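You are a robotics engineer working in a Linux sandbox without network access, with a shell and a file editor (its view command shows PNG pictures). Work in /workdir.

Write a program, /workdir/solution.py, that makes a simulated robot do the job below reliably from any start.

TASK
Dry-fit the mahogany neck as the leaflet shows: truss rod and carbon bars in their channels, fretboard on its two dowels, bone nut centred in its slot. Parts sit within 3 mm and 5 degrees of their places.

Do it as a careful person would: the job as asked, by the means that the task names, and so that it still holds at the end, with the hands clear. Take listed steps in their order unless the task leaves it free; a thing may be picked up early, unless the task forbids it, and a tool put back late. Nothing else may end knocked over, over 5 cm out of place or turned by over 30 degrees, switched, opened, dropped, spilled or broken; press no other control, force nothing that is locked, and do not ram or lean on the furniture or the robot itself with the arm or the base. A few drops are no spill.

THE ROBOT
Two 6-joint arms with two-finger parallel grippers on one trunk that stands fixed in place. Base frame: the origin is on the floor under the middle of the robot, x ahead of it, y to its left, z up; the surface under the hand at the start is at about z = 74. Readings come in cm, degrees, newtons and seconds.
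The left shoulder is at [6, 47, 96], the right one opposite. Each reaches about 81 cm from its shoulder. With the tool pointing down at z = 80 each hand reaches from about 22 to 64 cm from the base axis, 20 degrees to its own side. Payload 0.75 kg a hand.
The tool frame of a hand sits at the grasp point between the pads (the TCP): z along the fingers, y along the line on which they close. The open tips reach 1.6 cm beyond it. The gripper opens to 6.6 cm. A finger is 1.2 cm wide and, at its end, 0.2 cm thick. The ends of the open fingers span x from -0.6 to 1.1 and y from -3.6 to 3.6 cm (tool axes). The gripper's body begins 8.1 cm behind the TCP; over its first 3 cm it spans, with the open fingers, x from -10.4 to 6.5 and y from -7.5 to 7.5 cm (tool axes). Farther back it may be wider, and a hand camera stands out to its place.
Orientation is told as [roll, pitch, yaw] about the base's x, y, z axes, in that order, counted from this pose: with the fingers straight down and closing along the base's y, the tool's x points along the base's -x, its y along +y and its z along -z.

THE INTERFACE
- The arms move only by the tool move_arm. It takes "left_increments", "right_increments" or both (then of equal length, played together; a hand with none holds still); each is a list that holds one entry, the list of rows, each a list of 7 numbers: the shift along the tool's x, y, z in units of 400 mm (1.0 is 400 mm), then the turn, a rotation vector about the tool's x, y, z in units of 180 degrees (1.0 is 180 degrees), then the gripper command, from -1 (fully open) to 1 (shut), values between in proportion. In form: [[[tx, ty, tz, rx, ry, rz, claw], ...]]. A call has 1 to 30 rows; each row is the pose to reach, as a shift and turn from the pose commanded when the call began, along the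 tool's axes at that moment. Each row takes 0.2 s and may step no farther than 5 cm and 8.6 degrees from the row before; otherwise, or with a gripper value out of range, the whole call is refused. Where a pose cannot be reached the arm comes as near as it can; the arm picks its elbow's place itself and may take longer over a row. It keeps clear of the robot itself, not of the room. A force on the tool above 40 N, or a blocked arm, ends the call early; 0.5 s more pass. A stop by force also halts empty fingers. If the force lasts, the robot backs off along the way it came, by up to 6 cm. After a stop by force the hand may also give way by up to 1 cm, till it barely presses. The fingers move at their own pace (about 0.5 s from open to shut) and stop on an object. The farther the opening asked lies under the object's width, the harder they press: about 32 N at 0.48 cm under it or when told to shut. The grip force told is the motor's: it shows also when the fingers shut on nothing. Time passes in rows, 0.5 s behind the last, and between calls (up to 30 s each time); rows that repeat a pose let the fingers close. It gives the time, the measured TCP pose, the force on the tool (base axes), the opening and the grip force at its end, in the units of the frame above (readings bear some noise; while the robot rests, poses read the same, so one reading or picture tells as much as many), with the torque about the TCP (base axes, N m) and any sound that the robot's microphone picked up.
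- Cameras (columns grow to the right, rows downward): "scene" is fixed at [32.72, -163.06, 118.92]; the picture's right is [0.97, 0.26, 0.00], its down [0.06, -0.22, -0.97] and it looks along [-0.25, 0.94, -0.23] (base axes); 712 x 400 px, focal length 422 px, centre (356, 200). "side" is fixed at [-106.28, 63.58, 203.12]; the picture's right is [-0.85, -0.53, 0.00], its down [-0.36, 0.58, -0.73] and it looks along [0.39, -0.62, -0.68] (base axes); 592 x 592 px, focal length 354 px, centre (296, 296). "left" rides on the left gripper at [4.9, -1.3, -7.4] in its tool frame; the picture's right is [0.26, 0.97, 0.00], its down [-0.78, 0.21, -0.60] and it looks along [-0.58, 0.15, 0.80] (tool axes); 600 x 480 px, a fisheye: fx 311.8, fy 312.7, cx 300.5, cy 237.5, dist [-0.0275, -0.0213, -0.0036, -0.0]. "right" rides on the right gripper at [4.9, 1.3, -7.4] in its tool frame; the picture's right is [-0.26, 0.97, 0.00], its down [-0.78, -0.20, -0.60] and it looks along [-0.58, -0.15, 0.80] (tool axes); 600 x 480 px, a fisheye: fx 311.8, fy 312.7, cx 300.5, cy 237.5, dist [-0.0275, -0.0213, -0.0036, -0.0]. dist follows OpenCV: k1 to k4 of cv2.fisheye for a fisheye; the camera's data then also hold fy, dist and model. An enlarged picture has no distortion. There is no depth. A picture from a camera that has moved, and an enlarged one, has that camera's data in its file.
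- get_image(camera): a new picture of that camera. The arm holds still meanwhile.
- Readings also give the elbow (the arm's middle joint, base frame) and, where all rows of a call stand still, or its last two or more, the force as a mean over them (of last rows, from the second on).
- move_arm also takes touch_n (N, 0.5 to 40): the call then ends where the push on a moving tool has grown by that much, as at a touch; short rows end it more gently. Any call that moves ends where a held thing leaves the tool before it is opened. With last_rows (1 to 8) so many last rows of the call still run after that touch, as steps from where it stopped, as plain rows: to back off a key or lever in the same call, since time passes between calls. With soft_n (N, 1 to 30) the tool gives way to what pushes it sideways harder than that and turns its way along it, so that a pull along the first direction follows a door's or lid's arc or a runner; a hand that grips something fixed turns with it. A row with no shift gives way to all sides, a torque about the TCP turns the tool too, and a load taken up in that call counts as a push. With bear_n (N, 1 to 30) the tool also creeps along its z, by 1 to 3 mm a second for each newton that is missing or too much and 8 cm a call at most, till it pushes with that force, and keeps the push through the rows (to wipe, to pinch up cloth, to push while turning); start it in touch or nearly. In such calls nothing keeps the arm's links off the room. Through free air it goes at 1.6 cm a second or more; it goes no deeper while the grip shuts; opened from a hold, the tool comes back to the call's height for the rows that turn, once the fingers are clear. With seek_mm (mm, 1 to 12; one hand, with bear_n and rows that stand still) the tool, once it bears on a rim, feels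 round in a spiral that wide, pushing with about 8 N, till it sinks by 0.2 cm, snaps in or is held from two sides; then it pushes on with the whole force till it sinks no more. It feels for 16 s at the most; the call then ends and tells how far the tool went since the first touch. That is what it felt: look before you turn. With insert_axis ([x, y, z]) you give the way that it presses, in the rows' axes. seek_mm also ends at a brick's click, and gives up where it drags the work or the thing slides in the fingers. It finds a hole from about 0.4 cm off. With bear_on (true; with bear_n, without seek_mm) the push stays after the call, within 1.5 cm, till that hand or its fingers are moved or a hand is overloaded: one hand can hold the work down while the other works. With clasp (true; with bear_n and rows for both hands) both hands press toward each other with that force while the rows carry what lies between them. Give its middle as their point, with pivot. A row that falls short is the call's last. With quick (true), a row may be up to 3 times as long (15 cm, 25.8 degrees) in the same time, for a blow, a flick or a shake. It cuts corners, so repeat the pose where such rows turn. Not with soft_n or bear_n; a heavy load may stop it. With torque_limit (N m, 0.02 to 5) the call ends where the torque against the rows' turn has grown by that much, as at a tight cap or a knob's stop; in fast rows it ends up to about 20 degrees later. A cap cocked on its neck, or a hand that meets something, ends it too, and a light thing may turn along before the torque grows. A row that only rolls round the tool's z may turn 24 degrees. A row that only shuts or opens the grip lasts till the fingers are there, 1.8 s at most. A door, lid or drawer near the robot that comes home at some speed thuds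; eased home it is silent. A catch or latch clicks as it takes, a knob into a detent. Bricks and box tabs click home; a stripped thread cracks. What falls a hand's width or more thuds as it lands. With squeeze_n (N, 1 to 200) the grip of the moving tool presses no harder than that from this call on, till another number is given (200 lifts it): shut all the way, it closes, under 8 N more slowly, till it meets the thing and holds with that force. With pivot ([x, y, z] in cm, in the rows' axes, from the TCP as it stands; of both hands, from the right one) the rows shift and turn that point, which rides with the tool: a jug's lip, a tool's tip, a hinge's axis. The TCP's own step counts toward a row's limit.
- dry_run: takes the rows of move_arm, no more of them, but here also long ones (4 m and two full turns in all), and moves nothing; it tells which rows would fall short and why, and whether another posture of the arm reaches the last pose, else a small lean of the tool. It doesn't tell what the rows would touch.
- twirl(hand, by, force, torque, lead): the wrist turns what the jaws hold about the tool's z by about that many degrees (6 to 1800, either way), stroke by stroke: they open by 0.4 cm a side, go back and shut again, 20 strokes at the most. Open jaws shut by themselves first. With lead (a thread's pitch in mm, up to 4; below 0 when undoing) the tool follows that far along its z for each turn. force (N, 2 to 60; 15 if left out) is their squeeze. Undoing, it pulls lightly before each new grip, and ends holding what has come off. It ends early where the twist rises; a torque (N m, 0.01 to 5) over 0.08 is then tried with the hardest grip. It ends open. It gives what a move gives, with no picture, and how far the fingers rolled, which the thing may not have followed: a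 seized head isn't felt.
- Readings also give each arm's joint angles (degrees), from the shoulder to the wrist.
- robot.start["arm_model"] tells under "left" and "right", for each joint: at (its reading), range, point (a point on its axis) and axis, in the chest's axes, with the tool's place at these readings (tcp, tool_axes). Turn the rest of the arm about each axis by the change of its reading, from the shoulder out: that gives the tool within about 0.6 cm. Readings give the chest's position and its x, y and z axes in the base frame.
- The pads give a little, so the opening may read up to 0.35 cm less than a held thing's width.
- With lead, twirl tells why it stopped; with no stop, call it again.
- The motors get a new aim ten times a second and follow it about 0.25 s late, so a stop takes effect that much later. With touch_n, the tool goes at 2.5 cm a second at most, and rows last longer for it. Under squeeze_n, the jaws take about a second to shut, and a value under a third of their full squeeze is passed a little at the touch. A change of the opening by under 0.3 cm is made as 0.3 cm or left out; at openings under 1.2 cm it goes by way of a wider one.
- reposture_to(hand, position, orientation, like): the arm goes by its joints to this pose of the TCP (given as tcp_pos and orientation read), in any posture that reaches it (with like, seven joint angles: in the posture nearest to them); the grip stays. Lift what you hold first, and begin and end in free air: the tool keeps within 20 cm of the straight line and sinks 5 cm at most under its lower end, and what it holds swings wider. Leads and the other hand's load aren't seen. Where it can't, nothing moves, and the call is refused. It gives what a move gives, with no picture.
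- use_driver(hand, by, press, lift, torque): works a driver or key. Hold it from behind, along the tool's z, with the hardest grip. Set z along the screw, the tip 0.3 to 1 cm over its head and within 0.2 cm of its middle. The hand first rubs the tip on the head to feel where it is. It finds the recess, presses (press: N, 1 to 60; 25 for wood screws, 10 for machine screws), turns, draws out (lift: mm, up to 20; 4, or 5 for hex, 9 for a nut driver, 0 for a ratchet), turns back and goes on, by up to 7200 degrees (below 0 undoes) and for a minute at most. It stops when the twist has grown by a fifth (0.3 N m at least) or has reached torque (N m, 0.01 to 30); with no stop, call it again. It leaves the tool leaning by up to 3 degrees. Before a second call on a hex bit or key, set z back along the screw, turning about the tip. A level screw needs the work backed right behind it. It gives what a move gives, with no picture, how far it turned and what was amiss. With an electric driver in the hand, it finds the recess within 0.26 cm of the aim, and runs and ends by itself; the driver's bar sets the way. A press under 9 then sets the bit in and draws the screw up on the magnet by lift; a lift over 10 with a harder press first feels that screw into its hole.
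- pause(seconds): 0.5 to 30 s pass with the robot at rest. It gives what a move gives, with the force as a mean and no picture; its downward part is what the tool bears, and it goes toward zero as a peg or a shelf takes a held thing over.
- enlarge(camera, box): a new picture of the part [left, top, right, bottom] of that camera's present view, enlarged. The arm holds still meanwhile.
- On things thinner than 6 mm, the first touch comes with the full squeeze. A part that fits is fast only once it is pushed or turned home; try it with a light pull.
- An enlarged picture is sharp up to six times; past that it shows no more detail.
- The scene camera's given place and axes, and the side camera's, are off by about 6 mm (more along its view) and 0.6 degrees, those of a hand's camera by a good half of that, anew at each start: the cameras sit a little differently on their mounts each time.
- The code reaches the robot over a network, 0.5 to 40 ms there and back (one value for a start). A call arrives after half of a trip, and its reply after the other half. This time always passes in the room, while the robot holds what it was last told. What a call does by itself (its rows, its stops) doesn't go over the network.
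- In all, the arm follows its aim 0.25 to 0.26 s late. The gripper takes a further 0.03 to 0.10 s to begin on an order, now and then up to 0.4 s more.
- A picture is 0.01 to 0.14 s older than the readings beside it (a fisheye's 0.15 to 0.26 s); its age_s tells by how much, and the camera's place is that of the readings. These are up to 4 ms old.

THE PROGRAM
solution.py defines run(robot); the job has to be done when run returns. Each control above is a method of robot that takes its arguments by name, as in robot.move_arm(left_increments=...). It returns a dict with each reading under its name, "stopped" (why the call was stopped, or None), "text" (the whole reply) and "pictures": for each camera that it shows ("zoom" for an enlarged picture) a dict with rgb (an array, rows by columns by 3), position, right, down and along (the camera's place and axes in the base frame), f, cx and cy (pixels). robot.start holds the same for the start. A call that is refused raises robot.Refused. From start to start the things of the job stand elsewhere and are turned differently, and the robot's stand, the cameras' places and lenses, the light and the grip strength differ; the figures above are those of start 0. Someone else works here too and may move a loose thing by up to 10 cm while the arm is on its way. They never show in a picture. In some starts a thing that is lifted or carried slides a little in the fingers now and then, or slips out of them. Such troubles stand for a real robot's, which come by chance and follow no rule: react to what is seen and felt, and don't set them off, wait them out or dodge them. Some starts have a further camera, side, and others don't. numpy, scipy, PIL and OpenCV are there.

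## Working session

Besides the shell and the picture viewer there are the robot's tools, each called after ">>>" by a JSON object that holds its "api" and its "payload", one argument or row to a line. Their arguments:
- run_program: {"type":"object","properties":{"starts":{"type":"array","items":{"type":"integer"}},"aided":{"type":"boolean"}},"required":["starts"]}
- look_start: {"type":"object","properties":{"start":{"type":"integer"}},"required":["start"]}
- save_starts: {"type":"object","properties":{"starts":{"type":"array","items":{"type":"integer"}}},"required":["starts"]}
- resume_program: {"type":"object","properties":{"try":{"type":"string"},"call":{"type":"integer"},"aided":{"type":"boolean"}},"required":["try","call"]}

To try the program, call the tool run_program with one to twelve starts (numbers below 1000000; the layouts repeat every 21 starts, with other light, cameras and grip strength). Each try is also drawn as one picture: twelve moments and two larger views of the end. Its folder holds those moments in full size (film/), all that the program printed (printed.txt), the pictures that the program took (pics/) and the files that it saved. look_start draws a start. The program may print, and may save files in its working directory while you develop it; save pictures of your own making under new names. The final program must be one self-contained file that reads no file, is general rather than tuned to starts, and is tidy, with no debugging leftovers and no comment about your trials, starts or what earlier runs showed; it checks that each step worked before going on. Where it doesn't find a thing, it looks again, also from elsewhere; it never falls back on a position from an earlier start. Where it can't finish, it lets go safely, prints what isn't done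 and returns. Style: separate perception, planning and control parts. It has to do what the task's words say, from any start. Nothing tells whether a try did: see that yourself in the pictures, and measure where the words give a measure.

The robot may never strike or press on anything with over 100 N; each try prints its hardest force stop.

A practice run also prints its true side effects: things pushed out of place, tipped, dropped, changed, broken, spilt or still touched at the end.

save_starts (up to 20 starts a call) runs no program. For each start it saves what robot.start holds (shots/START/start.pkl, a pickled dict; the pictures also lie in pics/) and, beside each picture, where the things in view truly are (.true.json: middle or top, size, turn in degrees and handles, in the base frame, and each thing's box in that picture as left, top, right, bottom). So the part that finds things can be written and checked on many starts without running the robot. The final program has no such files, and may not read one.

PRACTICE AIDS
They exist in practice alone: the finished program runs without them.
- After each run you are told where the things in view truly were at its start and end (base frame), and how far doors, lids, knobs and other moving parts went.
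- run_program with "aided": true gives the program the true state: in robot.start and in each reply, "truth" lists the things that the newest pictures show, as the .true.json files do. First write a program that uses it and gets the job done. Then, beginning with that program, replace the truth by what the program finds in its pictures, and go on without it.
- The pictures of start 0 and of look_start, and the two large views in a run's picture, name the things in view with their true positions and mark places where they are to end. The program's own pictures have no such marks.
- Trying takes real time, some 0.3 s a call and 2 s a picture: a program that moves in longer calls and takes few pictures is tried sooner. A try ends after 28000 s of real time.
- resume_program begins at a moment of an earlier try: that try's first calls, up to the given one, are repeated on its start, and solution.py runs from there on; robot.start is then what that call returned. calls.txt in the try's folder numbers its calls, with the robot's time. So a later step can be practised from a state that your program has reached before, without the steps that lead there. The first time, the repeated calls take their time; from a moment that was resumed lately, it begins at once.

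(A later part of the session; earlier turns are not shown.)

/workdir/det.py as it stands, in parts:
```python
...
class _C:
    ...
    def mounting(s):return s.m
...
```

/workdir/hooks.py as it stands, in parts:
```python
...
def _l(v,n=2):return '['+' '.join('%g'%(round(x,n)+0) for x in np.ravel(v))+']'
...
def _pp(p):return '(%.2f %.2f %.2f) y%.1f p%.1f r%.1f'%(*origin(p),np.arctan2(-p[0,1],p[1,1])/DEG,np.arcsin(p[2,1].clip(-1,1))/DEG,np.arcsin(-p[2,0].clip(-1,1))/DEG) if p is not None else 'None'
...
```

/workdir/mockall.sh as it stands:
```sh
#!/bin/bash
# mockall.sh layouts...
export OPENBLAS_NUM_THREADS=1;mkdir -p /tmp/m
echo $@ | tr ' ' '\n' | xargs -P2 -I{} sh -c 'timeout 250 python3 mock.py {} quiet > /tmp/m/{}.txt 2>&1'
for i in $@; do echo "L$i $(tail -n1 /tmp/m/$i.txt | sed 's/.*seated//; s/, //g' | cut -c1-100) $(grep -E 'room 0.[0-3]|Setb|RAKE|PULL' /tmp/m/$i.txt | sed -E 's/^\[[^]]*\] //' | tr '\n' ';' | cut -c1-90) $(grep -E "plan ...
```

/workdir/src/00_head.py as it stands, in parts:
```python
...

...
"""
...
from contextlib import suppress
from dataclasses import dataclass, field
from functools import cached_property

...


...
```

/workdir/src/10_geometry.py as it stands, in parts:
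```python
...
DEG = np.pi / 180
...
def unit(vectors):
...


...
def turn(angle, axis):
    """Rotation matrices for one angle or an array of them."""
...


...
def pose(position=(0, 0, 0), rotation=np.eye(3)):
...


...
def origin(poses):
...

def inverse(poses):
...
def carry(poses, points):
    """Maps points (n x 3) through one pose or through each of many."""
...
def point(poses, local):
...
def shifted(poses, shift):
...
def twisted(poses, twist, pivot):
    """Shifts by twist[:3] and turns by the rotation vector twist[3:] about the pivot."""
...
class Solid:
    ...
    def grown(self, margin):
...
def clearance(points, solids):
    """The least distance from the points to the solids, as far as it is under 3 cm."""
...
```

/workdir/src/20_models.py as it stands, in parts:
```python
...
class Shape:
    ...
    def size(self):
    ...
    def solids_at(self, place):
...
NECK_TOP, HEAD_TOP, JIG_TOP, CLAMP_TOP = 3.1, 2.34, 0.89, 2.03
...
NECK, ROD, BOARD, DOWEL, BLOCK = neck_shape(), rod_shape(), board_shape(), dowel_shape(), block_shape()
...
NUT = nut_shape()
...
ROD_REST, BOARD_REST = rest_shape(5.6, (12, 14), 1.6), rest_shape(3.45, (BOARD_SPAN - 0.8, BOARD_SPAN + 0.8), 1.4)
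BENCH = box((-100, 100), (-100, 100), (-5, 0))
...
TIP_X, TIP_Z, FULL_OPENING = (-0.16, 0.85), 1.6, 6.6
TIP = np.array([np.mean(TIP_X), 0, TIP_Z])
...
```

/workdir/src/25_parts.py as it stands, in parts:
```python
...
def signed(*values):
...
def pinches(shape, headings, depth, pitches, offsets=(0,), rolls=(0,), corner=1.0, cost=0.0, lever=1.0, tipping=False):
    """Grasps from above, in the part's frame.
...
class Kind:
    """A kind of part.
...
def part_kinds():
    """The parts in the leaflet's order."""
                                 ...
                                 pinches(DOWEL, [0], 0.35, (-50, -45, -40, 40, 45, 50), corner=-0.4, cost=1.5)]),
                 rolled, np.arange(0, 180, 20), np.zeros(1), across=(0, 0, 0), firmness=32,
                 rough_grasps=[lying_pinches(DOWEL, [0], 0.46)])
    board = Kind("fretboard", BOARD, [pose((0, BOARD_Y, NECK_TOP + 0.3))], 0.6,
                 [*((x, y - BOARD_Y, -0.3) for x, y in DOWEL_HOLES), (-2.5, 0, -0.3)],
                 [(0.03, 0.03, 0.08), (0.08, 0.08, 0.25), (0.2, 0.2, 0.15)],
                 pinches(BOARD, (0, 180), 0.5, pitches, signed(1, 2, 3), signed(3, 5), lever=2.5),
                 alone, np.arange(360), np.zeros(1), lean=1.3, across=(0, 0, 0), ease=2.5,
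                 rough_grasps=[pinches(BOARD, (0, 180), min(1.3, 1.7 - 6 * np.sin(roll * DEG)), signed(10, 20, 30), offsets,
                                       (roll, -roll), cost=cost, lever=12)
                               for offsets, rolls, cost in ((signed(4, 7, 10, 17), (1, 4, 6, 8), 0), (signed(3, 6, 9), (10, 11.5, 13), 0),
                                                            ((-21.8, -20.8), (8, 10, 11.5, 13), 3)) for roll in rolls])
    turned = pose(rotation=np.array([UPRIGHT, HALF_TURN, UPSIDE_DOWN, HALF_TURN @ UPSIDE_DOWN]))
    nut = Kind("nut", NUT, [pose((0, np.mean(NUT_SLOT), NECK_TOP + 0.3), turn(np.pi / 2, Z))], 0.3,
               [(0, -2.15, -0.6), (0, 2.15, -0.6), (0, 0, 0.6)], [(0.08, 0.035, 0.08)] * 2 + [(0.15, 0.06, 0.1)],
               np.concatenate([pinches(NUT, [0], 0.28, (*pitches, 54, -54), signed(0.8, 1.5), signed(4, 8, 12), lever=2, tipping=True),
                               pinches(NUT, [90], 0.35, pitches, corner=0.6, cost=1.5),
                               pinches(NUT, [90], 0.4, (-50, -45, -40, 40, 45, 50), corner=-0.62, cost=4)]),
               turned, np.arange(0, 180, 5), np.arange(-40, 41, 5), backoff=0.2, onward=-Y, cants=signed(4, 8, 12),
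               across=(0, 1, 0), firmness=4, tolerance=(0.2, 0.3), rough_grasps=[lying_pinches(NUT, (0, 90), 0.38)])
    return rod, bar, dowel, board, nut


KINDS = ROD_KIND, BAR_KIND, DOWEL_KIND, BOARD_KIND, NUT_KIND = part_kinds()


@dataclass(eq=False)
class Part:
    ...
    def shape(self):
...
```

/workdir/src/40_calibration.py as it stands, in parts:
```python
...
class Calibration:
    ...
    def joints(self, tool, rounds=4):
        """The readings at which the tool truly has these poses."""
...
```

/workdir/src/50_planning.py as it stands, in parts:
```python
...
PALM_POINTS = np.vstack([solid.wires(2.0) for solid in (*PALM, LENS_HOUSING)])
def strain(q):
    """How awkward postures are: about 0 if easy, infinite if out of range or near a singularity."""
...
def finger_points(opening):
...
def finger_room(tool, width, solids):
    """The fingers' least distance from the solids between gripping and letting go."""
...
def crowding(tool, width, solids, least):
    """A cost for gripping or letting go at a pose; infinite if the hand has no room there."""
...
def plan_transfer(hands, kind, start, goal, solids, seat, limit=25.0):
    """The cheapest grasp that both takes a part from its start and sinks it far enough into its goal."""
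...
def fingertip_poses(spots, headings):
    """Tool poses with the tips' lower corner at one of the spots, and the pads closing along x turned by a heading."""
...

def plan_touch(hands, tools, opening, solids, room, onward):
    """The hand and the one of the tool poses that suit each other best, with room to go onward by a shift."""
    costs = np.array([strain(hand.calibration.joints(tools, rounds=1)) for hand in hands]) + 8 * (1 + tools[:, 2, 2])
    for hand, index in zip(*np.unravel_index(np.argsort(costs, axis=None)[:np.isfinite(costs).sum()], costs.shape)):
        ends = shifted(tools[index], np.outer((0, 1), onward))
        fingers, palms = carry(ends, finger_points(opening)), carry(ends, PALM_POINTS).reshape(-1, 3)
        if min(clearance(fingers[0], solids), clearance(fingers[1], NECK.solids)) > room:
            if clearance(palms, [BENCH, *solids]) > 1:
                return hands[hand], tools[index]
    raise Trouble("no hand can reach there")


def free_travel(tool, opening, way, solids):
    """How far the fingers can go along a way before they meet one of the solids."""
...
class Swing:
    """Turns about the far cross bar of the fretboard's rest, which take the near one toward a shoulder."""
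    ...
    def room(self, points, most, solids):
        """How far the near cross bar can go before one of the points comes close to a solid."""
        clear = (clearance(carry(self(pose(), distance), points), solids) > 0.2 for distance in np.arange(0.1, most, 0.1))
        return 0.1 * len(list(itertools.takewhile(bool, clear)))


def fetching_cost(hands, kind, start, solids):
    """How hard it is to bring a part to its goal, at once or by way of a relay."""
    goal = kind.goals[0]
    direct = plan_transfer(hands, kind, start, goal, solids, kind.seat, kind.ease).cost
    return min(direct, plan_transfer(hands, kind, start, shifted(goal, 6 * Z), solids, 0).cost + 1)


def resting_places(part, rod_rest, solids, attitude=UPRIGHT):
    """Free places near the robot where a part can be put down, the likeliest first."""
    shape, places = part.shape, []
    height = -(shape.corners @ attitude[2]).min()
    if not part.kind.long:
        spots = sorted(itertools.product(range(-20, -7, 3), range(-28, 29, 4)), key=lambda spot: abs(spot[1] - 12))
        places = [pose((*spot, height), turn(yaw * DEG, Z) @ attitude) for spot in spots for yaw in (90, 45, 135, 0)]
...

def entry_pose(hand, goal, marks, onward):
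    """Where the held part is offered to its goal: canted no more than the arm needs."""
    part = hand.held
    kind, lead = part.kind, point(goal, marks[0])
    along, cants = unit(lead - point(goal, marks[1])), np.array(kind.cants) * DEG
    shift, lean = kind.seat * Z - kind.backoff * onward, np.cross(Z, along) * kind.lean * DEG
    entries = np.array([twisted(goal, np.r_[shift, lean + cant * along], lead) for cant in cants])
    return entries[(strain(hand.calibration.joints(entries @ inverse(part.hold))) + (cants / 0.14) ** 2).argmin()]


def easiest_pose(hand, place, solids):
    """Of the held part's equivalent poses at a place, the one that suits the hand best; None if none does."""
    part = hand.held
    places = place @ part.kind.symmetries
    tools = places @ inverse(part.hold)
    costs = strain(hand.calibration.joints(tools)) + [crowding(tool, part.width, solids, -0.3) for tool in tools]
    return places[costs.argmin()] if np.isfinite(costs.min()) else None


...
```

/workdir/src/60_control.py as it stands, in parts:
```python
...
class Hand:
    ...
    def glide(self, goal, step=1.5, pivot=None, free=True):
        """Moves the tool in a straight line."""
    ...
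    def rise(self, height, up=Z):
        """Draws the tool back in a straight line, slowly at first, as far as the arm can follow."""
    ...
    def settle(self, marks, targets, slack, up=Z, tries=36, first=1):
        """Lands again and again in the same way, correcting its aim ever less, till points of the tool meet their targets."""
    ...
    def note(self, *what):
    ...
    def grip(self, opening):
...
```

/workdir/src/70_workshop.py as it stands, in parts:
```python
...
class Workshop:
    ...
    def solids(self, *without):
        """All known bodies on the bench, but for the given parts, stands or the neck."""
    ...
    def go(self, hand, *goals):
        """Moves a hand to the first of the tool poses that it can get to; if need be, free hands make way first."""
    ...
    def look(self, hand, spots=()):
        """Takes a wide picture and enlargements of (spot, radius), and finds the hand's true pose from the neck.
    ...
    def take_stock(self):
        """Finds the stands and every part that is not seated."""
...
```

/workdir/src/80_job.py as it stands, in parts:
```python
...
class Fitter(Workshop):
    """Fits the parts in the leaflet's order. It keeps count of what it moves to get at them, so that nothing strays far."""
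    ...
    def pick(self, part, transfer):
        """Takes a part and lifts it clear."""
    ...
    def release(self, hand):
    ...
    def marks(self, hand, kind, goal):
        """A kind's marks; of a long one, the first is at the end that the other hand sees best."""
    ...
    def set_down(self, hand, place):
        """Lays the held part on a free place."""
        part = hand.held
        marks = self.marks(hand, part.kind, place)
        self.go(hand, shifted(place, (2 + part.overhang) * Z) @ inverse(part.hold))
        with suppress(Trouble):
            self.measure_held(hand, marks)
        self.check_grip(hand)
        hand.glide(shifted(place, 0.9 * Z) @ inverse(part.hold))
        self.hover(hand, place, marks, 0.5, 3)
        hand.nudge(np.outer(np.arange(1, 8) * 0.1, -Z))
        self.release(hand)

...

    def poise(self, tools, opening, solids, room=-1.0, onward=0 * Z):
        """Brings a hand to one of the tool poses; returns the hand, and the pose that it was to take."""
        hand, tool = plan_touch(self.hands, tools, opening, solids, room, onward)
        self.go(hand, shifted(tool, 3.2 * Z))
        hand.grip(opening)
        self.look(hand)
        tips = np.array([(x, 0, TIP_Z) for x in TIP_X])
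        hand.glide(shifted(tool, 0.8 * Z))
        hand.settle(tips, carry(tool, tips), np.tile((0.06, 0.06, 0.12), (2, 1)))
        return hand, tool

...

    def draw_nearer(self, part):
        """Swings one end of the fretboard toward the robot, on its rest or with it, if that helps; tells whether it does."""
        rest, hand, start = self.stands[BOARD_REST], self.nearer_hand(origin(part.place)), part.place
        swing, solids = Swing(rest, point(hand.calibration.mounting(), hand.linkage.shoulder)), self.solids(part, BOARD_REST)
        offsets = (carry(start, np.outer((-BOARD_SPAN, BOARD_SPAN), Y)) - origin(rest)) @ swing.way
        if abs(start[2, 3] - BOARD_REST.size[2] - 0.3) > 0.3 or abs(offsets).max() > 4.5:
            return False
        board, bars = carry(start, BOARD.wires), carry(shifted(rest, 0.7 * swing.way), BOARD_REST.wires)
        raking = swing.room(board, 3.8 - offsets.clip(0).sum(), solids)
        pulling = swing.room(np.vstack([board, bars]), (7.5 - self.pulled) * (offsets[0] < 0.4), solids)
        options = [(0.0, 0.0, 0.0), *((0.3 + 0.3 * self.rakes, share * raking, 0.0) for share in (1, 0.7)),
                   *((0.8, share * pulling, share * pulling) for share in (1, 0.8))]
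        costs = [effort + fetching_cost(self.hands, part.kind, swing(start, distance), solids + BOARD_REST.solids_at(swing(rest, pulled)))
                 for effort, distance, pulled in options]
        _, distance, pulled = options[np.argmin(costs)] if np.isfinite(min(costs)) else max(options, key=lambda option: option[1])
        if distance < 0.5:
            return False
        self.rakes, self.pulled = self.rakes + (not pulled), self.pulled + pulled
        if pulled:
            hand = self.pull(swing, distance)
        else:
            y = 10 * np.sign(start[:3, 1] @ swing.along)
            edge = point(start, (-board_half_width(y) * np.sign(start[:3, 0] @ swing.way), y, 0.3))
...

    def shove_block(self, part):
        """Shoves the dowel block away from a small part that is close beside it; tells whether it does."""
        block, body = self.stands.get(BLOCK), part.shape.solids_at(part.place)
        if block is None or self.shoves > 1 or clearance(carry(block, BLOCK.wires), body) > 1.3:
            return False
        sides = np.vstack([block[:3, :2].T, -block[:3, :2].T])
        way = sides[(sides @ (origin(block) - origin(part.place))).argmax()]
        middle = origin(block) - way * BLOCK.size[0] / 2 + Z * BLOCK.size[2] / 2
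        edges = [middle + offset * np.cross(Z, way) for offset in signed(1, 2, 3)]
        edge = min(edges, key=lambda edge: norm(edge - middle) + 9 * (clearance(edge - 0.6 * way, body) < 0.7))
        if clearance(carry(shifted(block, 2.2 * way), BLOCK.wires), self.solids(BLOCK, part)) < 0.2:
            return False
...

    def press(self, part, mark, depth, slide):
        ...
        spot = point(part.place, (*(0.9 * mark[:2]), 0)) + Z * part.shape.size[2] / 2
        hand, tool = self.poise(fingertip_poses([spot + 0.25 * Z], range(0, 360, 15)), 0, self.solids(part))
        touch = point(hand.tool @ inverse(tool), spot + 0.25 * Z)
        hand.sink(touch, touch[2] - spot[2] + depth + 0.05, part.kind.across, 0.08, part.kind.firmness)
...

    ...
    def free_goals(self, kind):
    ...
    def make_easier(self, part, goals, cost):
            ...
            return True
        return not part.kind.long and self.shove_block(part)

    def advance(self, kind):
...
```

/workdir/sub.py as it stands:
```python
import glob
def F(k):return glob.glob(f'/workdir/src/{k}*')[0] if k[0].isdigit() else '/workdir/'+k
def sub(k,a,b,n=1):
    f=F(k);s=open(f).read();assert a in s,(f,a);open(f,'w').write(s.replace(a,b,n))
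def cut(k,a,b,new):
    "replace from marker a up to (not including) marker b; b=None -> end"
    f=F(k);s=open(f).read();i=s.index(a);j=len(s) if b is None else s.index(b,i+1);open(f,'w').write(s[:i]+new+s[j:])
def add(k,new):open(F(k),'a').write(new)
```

```bash
cd /workdir; export OPENBLAS_NUM_THREADS=1; cat > /tmp/e4.py <<'EOF'
from sub import *
cut('80','    def poise(self','    def draw_nearer','''    def poise(self, hand, tool, opening):
        """Brings a hand's fingertips exactly to a tool pose."""
        self.go(hand, shifted(tool, 3.2 * Z))
        hand.grip(opening)
        self.look(hand)
        tips = np.array([(x, 0, TIP_Z) for x in TIP_X])
        hand.glide(shifted(tool, 0.8 * Z))
        hand.settle(tips, carry(tool, tips), np.tile((0.06, 0.06, 0.12), (2, 1)))

    def rake(self, edge, way, distance):
        """Sets shut fingertips down behind a point of a thing's upper edge, and draws it along; returns the hand."""
        tools = fingertip_poses([edge - gap * way - 0.45 * Z for gap in (0.7, 1.0, 1.3)], range(0, 360, 15))
        small = [solid.grown(0.2) for part in self.parts if not part.kind.long and part.place is not None
                 for solid in part.shape.solids_at(part.place)]
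        hand, tool = plan_touch(self.hands, tools, 0, self.solids() + small, 0.12, (distance + 0.5) * way)
        self.poise(hand, tool, 0)
        hand.glide(shifted(tool, (free_travel(tool, 0, way, self.solids()) + distance) * way), 0.4, free=False)
        hand.glide(shifted(hand.tool, 0.4 * (Z - way)), free=False)
        hand.rise(3.5)
        hand.grip(FULL_OPENING)
        return hand

    def pull(self, swing, distance):
        """Takes the fretboard's rest by the end of a cross bar, and swings it; returns the hand."""
        hand, tool = swing.plan_pull(self.hands, self.solids(), distance)
        self.poise(hand, tool, swing.OPENING)
        inward = np.clip((point(tool, TIP) - swing.end) @ swing.way * -1 - BOARD_REST.size[0] / 2 + 0.6, 0, 1)
        hand.glide(shifted(tool, min(inward, free_travel(tool, swing.OPENING, swing.way, self.solids())) * swing.way), 0.3, free=False)
        hand.grip(0)
        hand.glide(swing(hand.tool, distance), 0.4, free=False)
        hand.grip(swing.OPENING)
        hand.rise(4, -hand.tool[:3, 2])
        return hand

''')
EOF
grep -n "self.way, self.along" -B3 -A3 src/50_planning.py | head -12; git diff --no-index --stat src_bak_039 src 2>/dev/null | tail -1
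```

```text
240-    """Turns about the far cross bar of the fretboard's rest, which take the near one toward a shoulder."""
241-
242-    def __init__(self, rest, shoulder):
243:        self.way, self.along = (axis * np.sign(axis @ (shoulder - origin(rest))) for axis in rest[:3, :2].T)
244-        self.pivot, self.end = (origin(rest) + side * BOARD_SPAN * self.along for side in (-1, 1))
245-
246-    def __call__(self, place, distance):
```

```bash
cd /workdir; export OPENBLAS_NUM_THREADS=1; cat > /tmp/e4.py <<'EOF'
from sub import *
cut('80','    def poise(self','    def draw_nearer','''    def poise(self, hand, tool, opening):
        """Brings a hand's fingertips exactly to a tool pose."""
        self.go(hand, shifted(tool, 3.2 * Z))
        hand.grip(opening)
        self.look(hand)
        tips = np.array([(x, 0, TIP_Z) for x in TIP_X])
        hand.glide(shifted(tool, 0.8 * Z))
        hand.settle(tips, carry(tool, tips), np.tile((0.06, 0.06, 0.12), (2, 1)))

    def rake(self, edge, way, distance):
        """Sets shut fingertips down behind a point of a thing's upper edge, and draws it along; returns the hand."""
        tools = fingertip_poses([edge - gap * way - 0.45 * Z for gap in (0.7, 1.0, 1.3)], range(0, 360, 15))
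        small = [solid.grown(0.2) for part in self.parts if not part.kind.long and part.place is not None
                 for solid in part.shape.solids_at(part.place)]
        hand, tool = plan_touch(self.hands, tools, 0, self.solids() + small, 0.12, (distance + 0.5) * way)
        self.poise(hand, tool, 0)
        hand.glide(shifted(tool, (free_travel(tool, 0, way, self.solids()) + distance) * way), 0.4, free=False)
        hand.glide(shifted(hand.tool, 0.4 * (Z - way)), free=False)
        hand.rise(3.5)
        hand.grip(FULL_OPENING)
        return hand

    def pull(self, swing, distance):
        """Takes the fretboard's rest by the end of a cross bar, and swings it; returns the hand."""
        hand, tool = swing.plan_pull(self.hands, self.solids(), distance)
        self.poise(hand, tool, swing.OPENING)
        inward = min(1.0, free_travel(tool, swing.OPENING, -swing.way, self.solids()))
        hand.glide(shifted(tool, -inward * swing.way), 0.3, free=False)
        hand.grip(0)
        hand.glide(swing(hand.tool, distance), 0.4, free=False)
        hand.grip(swing.OPENING)
        hand.rise(4, -hand.tool[:3, 2])
        return hand

''')
sub('80','''        hand, tool = self.poise(fingertip_poses([spot + 0.25 * Z], range(0, 360, 15)), 0, self.solids(part))
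''','''        hand, tool = plan_touch(self.hands, fingertip_poses([spot + 0.25 * Z], range(0, 360, 15)), 0, self.solids(part))
        self.poise(hand, tool, 0)
''')
sub('50','def plan_touch(hands, tools, opening, solids, room, onward):','def plan_touch(hands, tools, opening, solids, room=-1.0, onward=0 * Z):')
sub('50','''toward a shoulder."""

    def __init__(self, rest''','''toward a shoulder."""
    OPENING = 3.0

    def __init__(self, rest''')
sub('50','''        return 0.1 * len(list(itertools.takewhile(bool, clear)))
''','''        return 0.1 * len(list(itertools.takewhile(bool, clear)))

    def plan_pull(self, hands, solids, distance):
        """The hand, and its pose before the end of the near cross bar, for a pull by a distance."""
        heading = np.arctan2(self.along[1], self.along[0]) / DEG
        tools = fingertip_poses([self.end + (BOARD_REST.size[0] / 2 + 0.8) * self.way + 0.45 * Z], (heading, heading + 180))
        return plan_touch(hands, tools, self.OPENING, solids, 0.15, (distance - 0.6) * self.way)

    def longest_pull(self, hands, solids, most):
        """How far a hand has room to pull."""
        for distance in np.arange(most, 0.5, -0.3):
            with suppress(Trouble):
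                self.plan_pull(hands, solids, distance)
                return distance
        return 0.0
''')
sub('80','''        options = [(0.0, 0.0, 0.0), *(''','''        pulling = swing.longest_pull(self.hands, self.solids(), pulling)
        options = [(0.0, 0.0, 0.0), *(''')
sub('80',"else max(options, key=lambda option: option[1])","else options[3 if pulling else 1]")
EOF
python3 /tmp/e4.py; timeout 500 python3 mock.py 7 quiet 2>&1 | cut -c1-200 | tail -n +15
```

```text
RAKE 1.9 right
[ 12 c0 10s] plan fretboard NONE
Setback: the fretboard is out of reach.
[ 13 c0 11s] plan fretboard NONE
Setback: the fretboard is out of reach.
[ 14 c0 13s] plan fretboard NONE
Setback: the fretboard is out of reach.
[ 15 c0 14s] plan fretboard NONE
Setback: the fretboard is out of reach.
[ 16 c0 15s] plan fretboard NONE
Setback: the fretboard is out of reach.
[ 17 c0 16s] plan fretboard NONE
Setback: the fretboard is out of reach.
Not fitted: fretboard, nut.
MOCK 7 calls 253 pics 208 t 591 seated [1, 1, 1, 1, 1, 0, 0]
```

```bash
cd /workdir; export OPENBLAS_NUM_THREADS=1; cat > exp/l7.py <<'EOF'
def _run(robot):
    F=Fitter(robot);F.take_stock();b=[p for p in F.parts if p.kind is BOARD_KIND][0]
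    for p in F.parts:
        if p.kind in(ROD_KIND,BAR_KIND,DOWEL_KIND):p.place=p.goal=F.free_goals(p.kind)[0]
    rest,hand=F.stands[BOARD_REST],F.hands[0]
    sw=Swing(rest,point(hand.calibration.mounting(),hand.linkage.shoulder));S=F.solids(b,BOARD_REST)
    print('end',sw.end,'pivot',sw.pivot,'way',sw.way)
    board,bars=carry(b.place,BOARD.wires),carry(shifted(rest,.7*sw.way),BOARD_REST.wires)
    for nm,pts in(('board',board),('bars',bars)):
        d=sw.room(pts,8,S);P=carry(sw(pose(),d+.15),pts);print(nm,d,[(i,P[s.distance(P).argmin()]) for i,s in enumerate(S) if s.distance(P).min()<.2])
    print(sw.longest_pull(F.hands,F.solids(),4.))
    heading=np.arctan2(sw.along[1],sw.along[0])/DEG
    T=fingertip_poses([sw.end+(BOARD_REST.size[0]/2+.8)*sw.way+.45*Z],(heading,))
    for t in T:print(t[:3,2],(hand.calibration.joints(t)/DEG).round(),'%.2f %.2f'%(clearance(carry(t,finger_points(3)),F.solids()),clearance(carry(t,PALM_POINTS),[BENCH]+F.solids())),[round(clearance(carry(shifted(t,d*sw.way),finger_points(3)),NECK.solids),2) for d in(0,1,2)])
    sys.exit()
EOF
timeout 500 python3 mock.py 7 exp/l7.py quiet 2>&1 | cut -c1-200 | tail -n 19
```

```text
end [ 12.88 -27.17   0.  ] pivot [10.92  0.77  0.  ] way [-1.   -0.07 -0.  ]
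board 5.6000000000000005 [(7, array([  4.34, -27.11,   1.4 ]))]
bars 3.4000000000000004 [(4, array([  5.14, -27.75,   0.  ]))]
3.4000000000000004
[ 0.  0. -1.] [  4.  79.  11.   0.  90. 180.] 0.55 3.00 [np.float64(2.17), np.float64(1.4), np.float64(0.64)]
[ 0.26  0.02 -0.97] [  4.  74.  22.   0.  69. 180.] 0.51 3.00 [np.float64(1.89), np.float64(1.33), np.float64(0.73)]
[ 0.37  0.03 -0.93] [  4.  63.  46.   0.  49. 179.] 0.57 3.00 [np.float64(1.57), np.float64(1.01), np.float64(0.53)]
[ 0.5   0.03 -0.87] [  4.  58.  60.   0.  32. 179.] 0.60 2.68 [np.float64(1.17), np.float64(0.68), np.float64(0.26)]
[ 0.64  0.04 -0.77] [  4.  54.  72.   1.  14. 178.] 0.61 1.48 [np.float64(0.61), np.float64(0.2), np.float64(-0.14)]
[ 0.74  0.05 -0.67] [  3.  53.  79. 115.   0.  64.] -0.09 0.27 [np.float64(-0.09), np.float64(-0.44), np.float64(-0.48)]
[ 0.81  0.06 -0.59] [  3.  54.  83. 178.  10.   2.] -0.69 -1.31 [np.float64(-0.69), np.float64(-0.74), np.float64(-1.02)]
[-0.26 -0.02 -0.97] [  4.  79.  11.  -0. 105. 180.] 0.50 5.57 [np.float64(2.33), np.float64(1.43), np.float64(0.5)]
[-0.37 -0.03 -0.93] [  4.  80.  11.  -0. 111. 180.] 0.28 5.49 [np.float64(2.59), np.float64(1.59), np.float64(0.59)]
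[-0.5  -0.03 -0.87] [  4.  81.  11.  -0. 118. 180.] 0.06 4.21 [np.float64(2.65), np.float64(1.65), np.float64(0.65)]
[-0.64 -0.04 -0.77] [  4.  82.  11.  -0. 127. 180.] -0.21 2.16 [np.float64(2.75), np.float64(1.75), np.float64(0.75)]
[-0.74 -0.05 -0.67] [  4.  83.  11.  -0. 133. 180.] -0.28 1.82 [np.float64(2.85), np.float64(1.85), np.float64(0.85)]
[-0.81 -0.06 -0.59] [  4.  84.  11.  -0. 138. 180.] -0.27 0.93 [np.float64(2.93), np.float64(1.93), np.float64(0.93)]
```

```bash
cd /workdir; export OPENBLAS_NUM_THREADS=1; grep -n "dataclass" src/00_head.py; cat > /tmp/e5.py <<'EOF'
from sub import *
cut('25','                 rough_grasps=[pinches(BOARD','    turned = pose','''                 rough_grasps=[pinches(BOARD, (0, 180), min(1.3, 1.7 - 6 * np.sin(roll * DEG)), signed(10, 20, 30),
                                       signed(4, 7, 10, 17) if roll < 9 else signed(3, 6, 9), (roll, -roll), lever=12)
                               for roll in (1, 4, 6, 8, 10, 11.5, 13)])
''')
sub('25','''NUT_KIND = part_kinds()
''','''NUT_KIND = part_kinds()
BOARD_BY_ITS_HEEL = replace(BOARD_KIND, rough_grasps=(), grasps=pinches(
    BOARD, (0, 180), 0.5, signed(10, 20, 30, 38), (-21, -21.6, -22.2), signed(6, 8, 10, 11.5, 13), lever=12))
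''')
sub('00','import dataclass','import dataclass, replace')
sub('80','''    def shove_block(self''','''    def heave(self, part):
        """Lifts the fretboard by its heel, while the other end may trail, and works it onto the neck; tells whether it can."""
        x, y, _ = origin(part.place)
        place = pose((0, y + 1, NECK_TOP + 0.75), turn(-22 * DEG * np.sign(x), Z))
        transfer = plan_transfer(self.hands, BOARD_BY_ITS_HEEL, part.place, place, self.solids(part), 0)
        self.note("plan", part, transfer)
        if not transfer.hand or abs(x) < 5:
            return False
        hand = transfer.hand
        self.pick(part, transfer)
        for aside, above in ((4.5, 3.8), (4.5, 0), (0, 0)):
            hand.glide(shifted(place, (aside * np.sign(x), 0, above)) @ inverse(part.hold), 0.6, free=False)
        self.release(hand)
        hand.busy = False
        self.take_stock()
        return True

    def shove_block(self''')
sub('80','''        return not part.kind.long and self.shove_block(part)
''','''        if part.kind is BOARD_KIND and np.isinf(cost):
            return self.heave(part)
        return not part.kind.long and self.shove_block(part)
''')
EOF
python3 /tmp/e5.py; timeout 500 python3 mock.py 7 quiet 2>&1 | cut -c1-200 | tail -n +14
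```

```text
9:from dataclasses import dataclass, field
PULL 3.4 right
RAKE 1.9 right
[ 12 c0 10s] plan fretboard right cost 7.2 tip [-0.01 -22.54 -0.73] z [0.2 -0.17 -0.97] y [0.98 0 0.2] q [0 68 34 -12 69 102] [4 36 92 -19 47 130] to (0.00 -12.12 3.85) y-22.0
[ 13 c0 10s] plan fretboard right cost 1.3 tip [-0.01 0.47 -0.16] z [0.05 0.34 -0.94] y [1 0 0.05] q [14 52 62 18 53 116] [16 61 44 20 68 99] to (0.00 -8.54 3.40) y-0.0
[ 14 c0 12s] plan nut NONE
Setback: the nut is out of reach.
[ 15 c0 13s] plan nut NONE
Setback: the nut is out of reach.
[ 16 c0 14s] plan nut NONE
Setback: the nut is out of reach.
[ 17 c0 14s] plan nut NONE
Setback: the nut is out of reach.
[ 18 c0 15s] plan nut NONE
Setback: the nut is out of reach.
[ 19 c0 16s] plan nut NONE
Setback: the nut is out of reach.
Not fitted: nut.
MOCK 7 calls 303 pics 253 t 700 seated [1, 1, 1, 1, 1, 1, 0]
```

```bash
cd /workdir; export OPENBLAS_NUM_THREADS=1; cat > exp/l7.py <<'EOF'
def _run(robot):
    F=Fitter(robot);F.take_stock();n=F.parts[-1];print(_pp(n.place))
    for p in F.parts[:-1]:p.place=p.goal=F.free_goals(p.kind)[0]
    goal=shifted(NUT_KIND.goals[0],.12*Z);S=F.solids(n)
    for h in F.hands:
      for r in(8,12,15,18):
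        G=pinches(NUT,[0],.28,signed(45,50,54,58),signed(.8,1.5),(r,-r),lever=2,tipping=True)
        T=((goal@NUT_KIND.symmetries)@G['tool'][:,None]).reshape(-1,4,4);W=np.repeat(G,4);ok=T[:,2,2]<-.4
        T,W=T[ok],W[ok];q=h.calibration.joints(T)/DEG
        o=[i for i in np.argsort(q[:,1])[:60] if crowding(T[i],.5,S,-.2)<9]
        for i in o[:2]:print(h.side,r,_l(q[i],1),_l(T[i][:3,2]),_l(point(W[i]['tool'],TIP)),'%.2f'%finger_room(T[i],.5,S))
    sys.exit()
EOF
timeout 500 python3 mock.py 7 exp/l7.py quiet 2>&1 | cut -c1-200 | tail -n 19
```

```text
(-15.60 32.30 0.60) y114.0 p0.0 r-0.0
right 8 [50.1 71.9 37.2 -63.6 42.4 93.3] [0.85 0.07 -0.52] [-0.19 1.23 0.74] 0.01
right 8 [49.7 72 35.6 -56.2 42.7 -93.2] [0.81 0.08 -0.58] [0.18 -1.2 0.72] 0.01
right 12 [48.7 69.4 40.3 -57.9 38.5 91.8] [0.81 0.12 -0.57] [-0.27 1.2 0.72] -0.05
right 12 [49.1 69.4 41.2 -59.1 38.3 -86.5] [0.81 0.12 -0.57] [0.27 -1.2 0.72] -0.05
right 15 [48.2 67.7 44 -60.4 35.3 97] [0.81 0.15 -0.57] [-0.34 1.2 0.71] -0.10
right 15 [47.8 67.7 42.8 -51.8 35.4 -90.8] [0.77 0.17 -0.62] [0.33 -1.18 0.69] -0.10
right 18 [46.8 66.2 45.4 -52.6 32.1 92] [0.77 0.2 -0.61] [-0.39 1.18 0.69] -0.14
right 18 [47.3 66.3 46.3 -54.1 31.9 -86] [0.77 0.2 -0.61] [0.39 -1.18 0.69] -0.14
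left 8 [-50.3 72.7 35.6 62.8 42.9 -92.3] [0.85 -0.07 -0.52] [0.19 1.23 0.74] 0.19
left 8 [-49.9 72.8 33.9 55.5 43.4 94.2] [0.81 -0.08 -0.58] [-0.18 -1.2 0.72] 0.19
left 12 [-48.9 70 38.9 57.1 39 -91] [0.81 -0.12 -0.57] [0.27 1.2 0.72] 0.23
left 12 [-49.3 70.1 39.9 58.3 38.8 87.3] [0.81 -0.12 -0.57] [-0.27 -1.2 0.72] 0.23
left 15 [-48.4 68.3 42.8 59.6 35.8 -96.2] [0.81 -0.15 -0.57] [0.34 1.2 0.71] 0.25
left 15 [-47.9 68.3 41.5 51.1 35.9 91.6] [0.77 -0.17 -0.62] [-0.33 -1.18 0.69] 0.25
left 18 [-47 66.7 44.2 51.9 32.6 -91.3] [0.77 -0.2 -0.61] [0.39 1.18 0.69] 0.27
left 18 [-47.4 66.8 45.1 53.4 32.4 86.8] [0.77 -0.2 -0.61] [-0.39 -1.18 0.69] 0.27
```

```bash
cd /workdir; export OPENBLAS_NUM_THREADS=1; python3 - <<'EOF'
from sub import *
sub('25','signed(0.8, 1.5), signed(4, 8, 12), lever=2, tipping=True),','signed(0.8, 1.5), cants, lever=2, tipping=True),')
sub('25','cants=signed(4, 8, 12),','cants=cants,')
sub('25','    nut = Kind("nut"','    cants = signed(4, 8, 12, 16.5)\n    nut = Kind("nut"')
EOF
./mockall.sh 7 4 16 5 2>&1 | tail -8; grep -E "plan (fret|nut)|RAKE|PULL" /tmp/m/{4,7}.txt | cut -c1-190
```

```text
L7  [1111111] PULL 3.4 right;RAKE 1.9 right;room 0.3; left cost 8.1 [-.18 -.77 -.62] y [.96 0 -.28];
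L4  [1111111] PULL 6.9 right;RAKE 1.0 right;room 0.3; left cost 1.7 [.06 .5 -.86] y [1 0 .07];
L16  [1111111] RAKE 3.0 right;Setback: there is no way for the left hand.;room 0.27; left cost 6.6 [-.25 -.5 -.83] y [.96 0 -.28];right cost 1.7 [0 .5 -.87] y [1 0 0];
L5  [1111111] RAKE 2.8 right;room 0.15; right cost 3.6 [-.05 .62 -.79] y [1 0 -.07];
/tmp/m/4.txt:PULL 6.9 right
/tmp/m/4.txt:RAKE 1.0 right
/tmp/m/4.txt:[ 12 c0 11s] plan fretboard right cost 2.8 tip [-0.02 -9.56 -0.92] z [0.06 0.5 -0.86] y [-1 0 -0.07] q [8 66 42 31 61 -84] [10 29 120 57 35 -127] to (-14.70 -10.80 1.90) y-3.0
/tmp/m/4.txt:[ 13 c0 11s] plan fretboard right cost 0.5 tip [0 0.35 -0.14] z [0 0.17 -0.98] y [1 0 0] q [31 34 100 13 41 115] [25 58 48 10 70 112] to (0.00 -8.54 3.40) y-0.0
/tmp/m/4.txt:[ 14 c0 13s] plan nut left cost 1.7 tip [-0.08 0.44 0.57] z [0.06 0.5 -0.86] y [1 0 0.07] q [-53 48 80 18 78 21] [-45 62 44 23 51 123] to (0.00 15.28 3.40) y-90.0
/tmp/m/7.txt:PULL 3.4 right
/tmp/m/7.txt:RAKE 1.9 right
/tmp/m/7.txt:[ 12 c0 10s] plan fretboard right cost 7.2 tip [-0.01 -22.54 -0.73] z [0.2 -0.17 -0.97] y [0.98 0 0.2] q [0 68 34 -12 69 102] [4 36 92 -19 47 130] to (0.00 -12.12 3.85) y-22.0
/tmp/m/7.txt:[ 13 c0 10s] plan fretboard right cost 1.3 tip [-0.01 0.47 -0.16] z [0.05 0.34 -0.94] y [1 0 0.05] q [14 52 62 18 53 116] [16 61 44 20 68 99] to (0.00 -8.54 3.40) y-0.0
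/tmp/m/7.txt:[ 14 c0 13s] plan nut left cost 8.1 tip [0.36 1.18 0.69] z [-0.18 -0.77 -0.62] y [0.96 0 -0.28] q [-55 42 105 86 46 -158] [-47 68 42 51 34 -89] to (0.00 15.28 3.40) y90.0
```

```bash
cd /workdir; export OPENBLAS_NUM_THREADS=1; python3 - <<'EOF'
from sub import *
sub('25','signed(0.8, 1.5), cants, lever=2, tipping=True),','''signed(0.8, 1.5), signed(4, 8, 12), lever=2, tipping=True),
                               pinches(NUT, [0], 0.28, (-54, -50, 50, 54), (-1.5, 1.5), (-16.5, 16.5), lever=2, tipping=True),''')
sub('25','cants=cants,','cants=signed(4, 8, 12, 16.5),')
sub('25','    cants = signed(4, 8, 12, 16.5)\n','')
cut('50','def entry_pose','def easiest_pose','''def canted(hand, place, foot):
    """A pose for the held part, rolled about its foot no more than the arm needs."""
    part = hand.held
    cants = np.array(part.kind.cants) * DEG
    places = twisted(place, np.outer(cants, np.r_[0 * Z, place[:3, 1]]), foot)
    return places[(strain(hand.calibration.joints(places @ inverse(part.hold))) + (cants / 0.14) ** 2).argmin()]


def entry_pose(hand, goal, marks, onward):
    """Where the held part is offered to its goal."""
    kind, lead = hand.held.kind, point(goal, marks[0])
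    shift, lean = kind.seat * Z - kind.backoff * onward, np.cross(Z, unit(lead - point(goal, marks[1]))) * kind.lean * DEG
    return canted(hand, twisted(goal, np.r_[shift, lean], lead), lead + shift)


''')
sub('80','''        marks = self.marks(hand, part.kind, place)
        self.go(hand, shifted(place, (2''','''        marks = self.marks(hand, part.kind, place)
        place = canted(hand, place, point(place, marks[0]))
        self.go(hand, shifted(place, (2''')
EOF
./mockall.sh 7 16 15 18 2>&1 | tail -8
```

```text
L7  [1111111] PULL 3.4 right;RAKE 1.9 right;room 0.3; left cost 8.1 [-.18 -.77 -.62] y [.96 0 -.28];
L16  [1111111] RAKE 3.0 right;RAKE 2.0 left;room 0.3; right cost 3.0 [.05 .62 -.79] y [1 0 .07];
L15  [1111111] RAKE 3.2 right;room 0.27; right cost .8 [0 -.17 -.98] y [1 0 0];right cost 1.0 [0 .34 -.94] y [1 0 0];
L18  [1111111] room 0.27; right cost 3.0 [0 .81 -.59] y [1 0 0];
```

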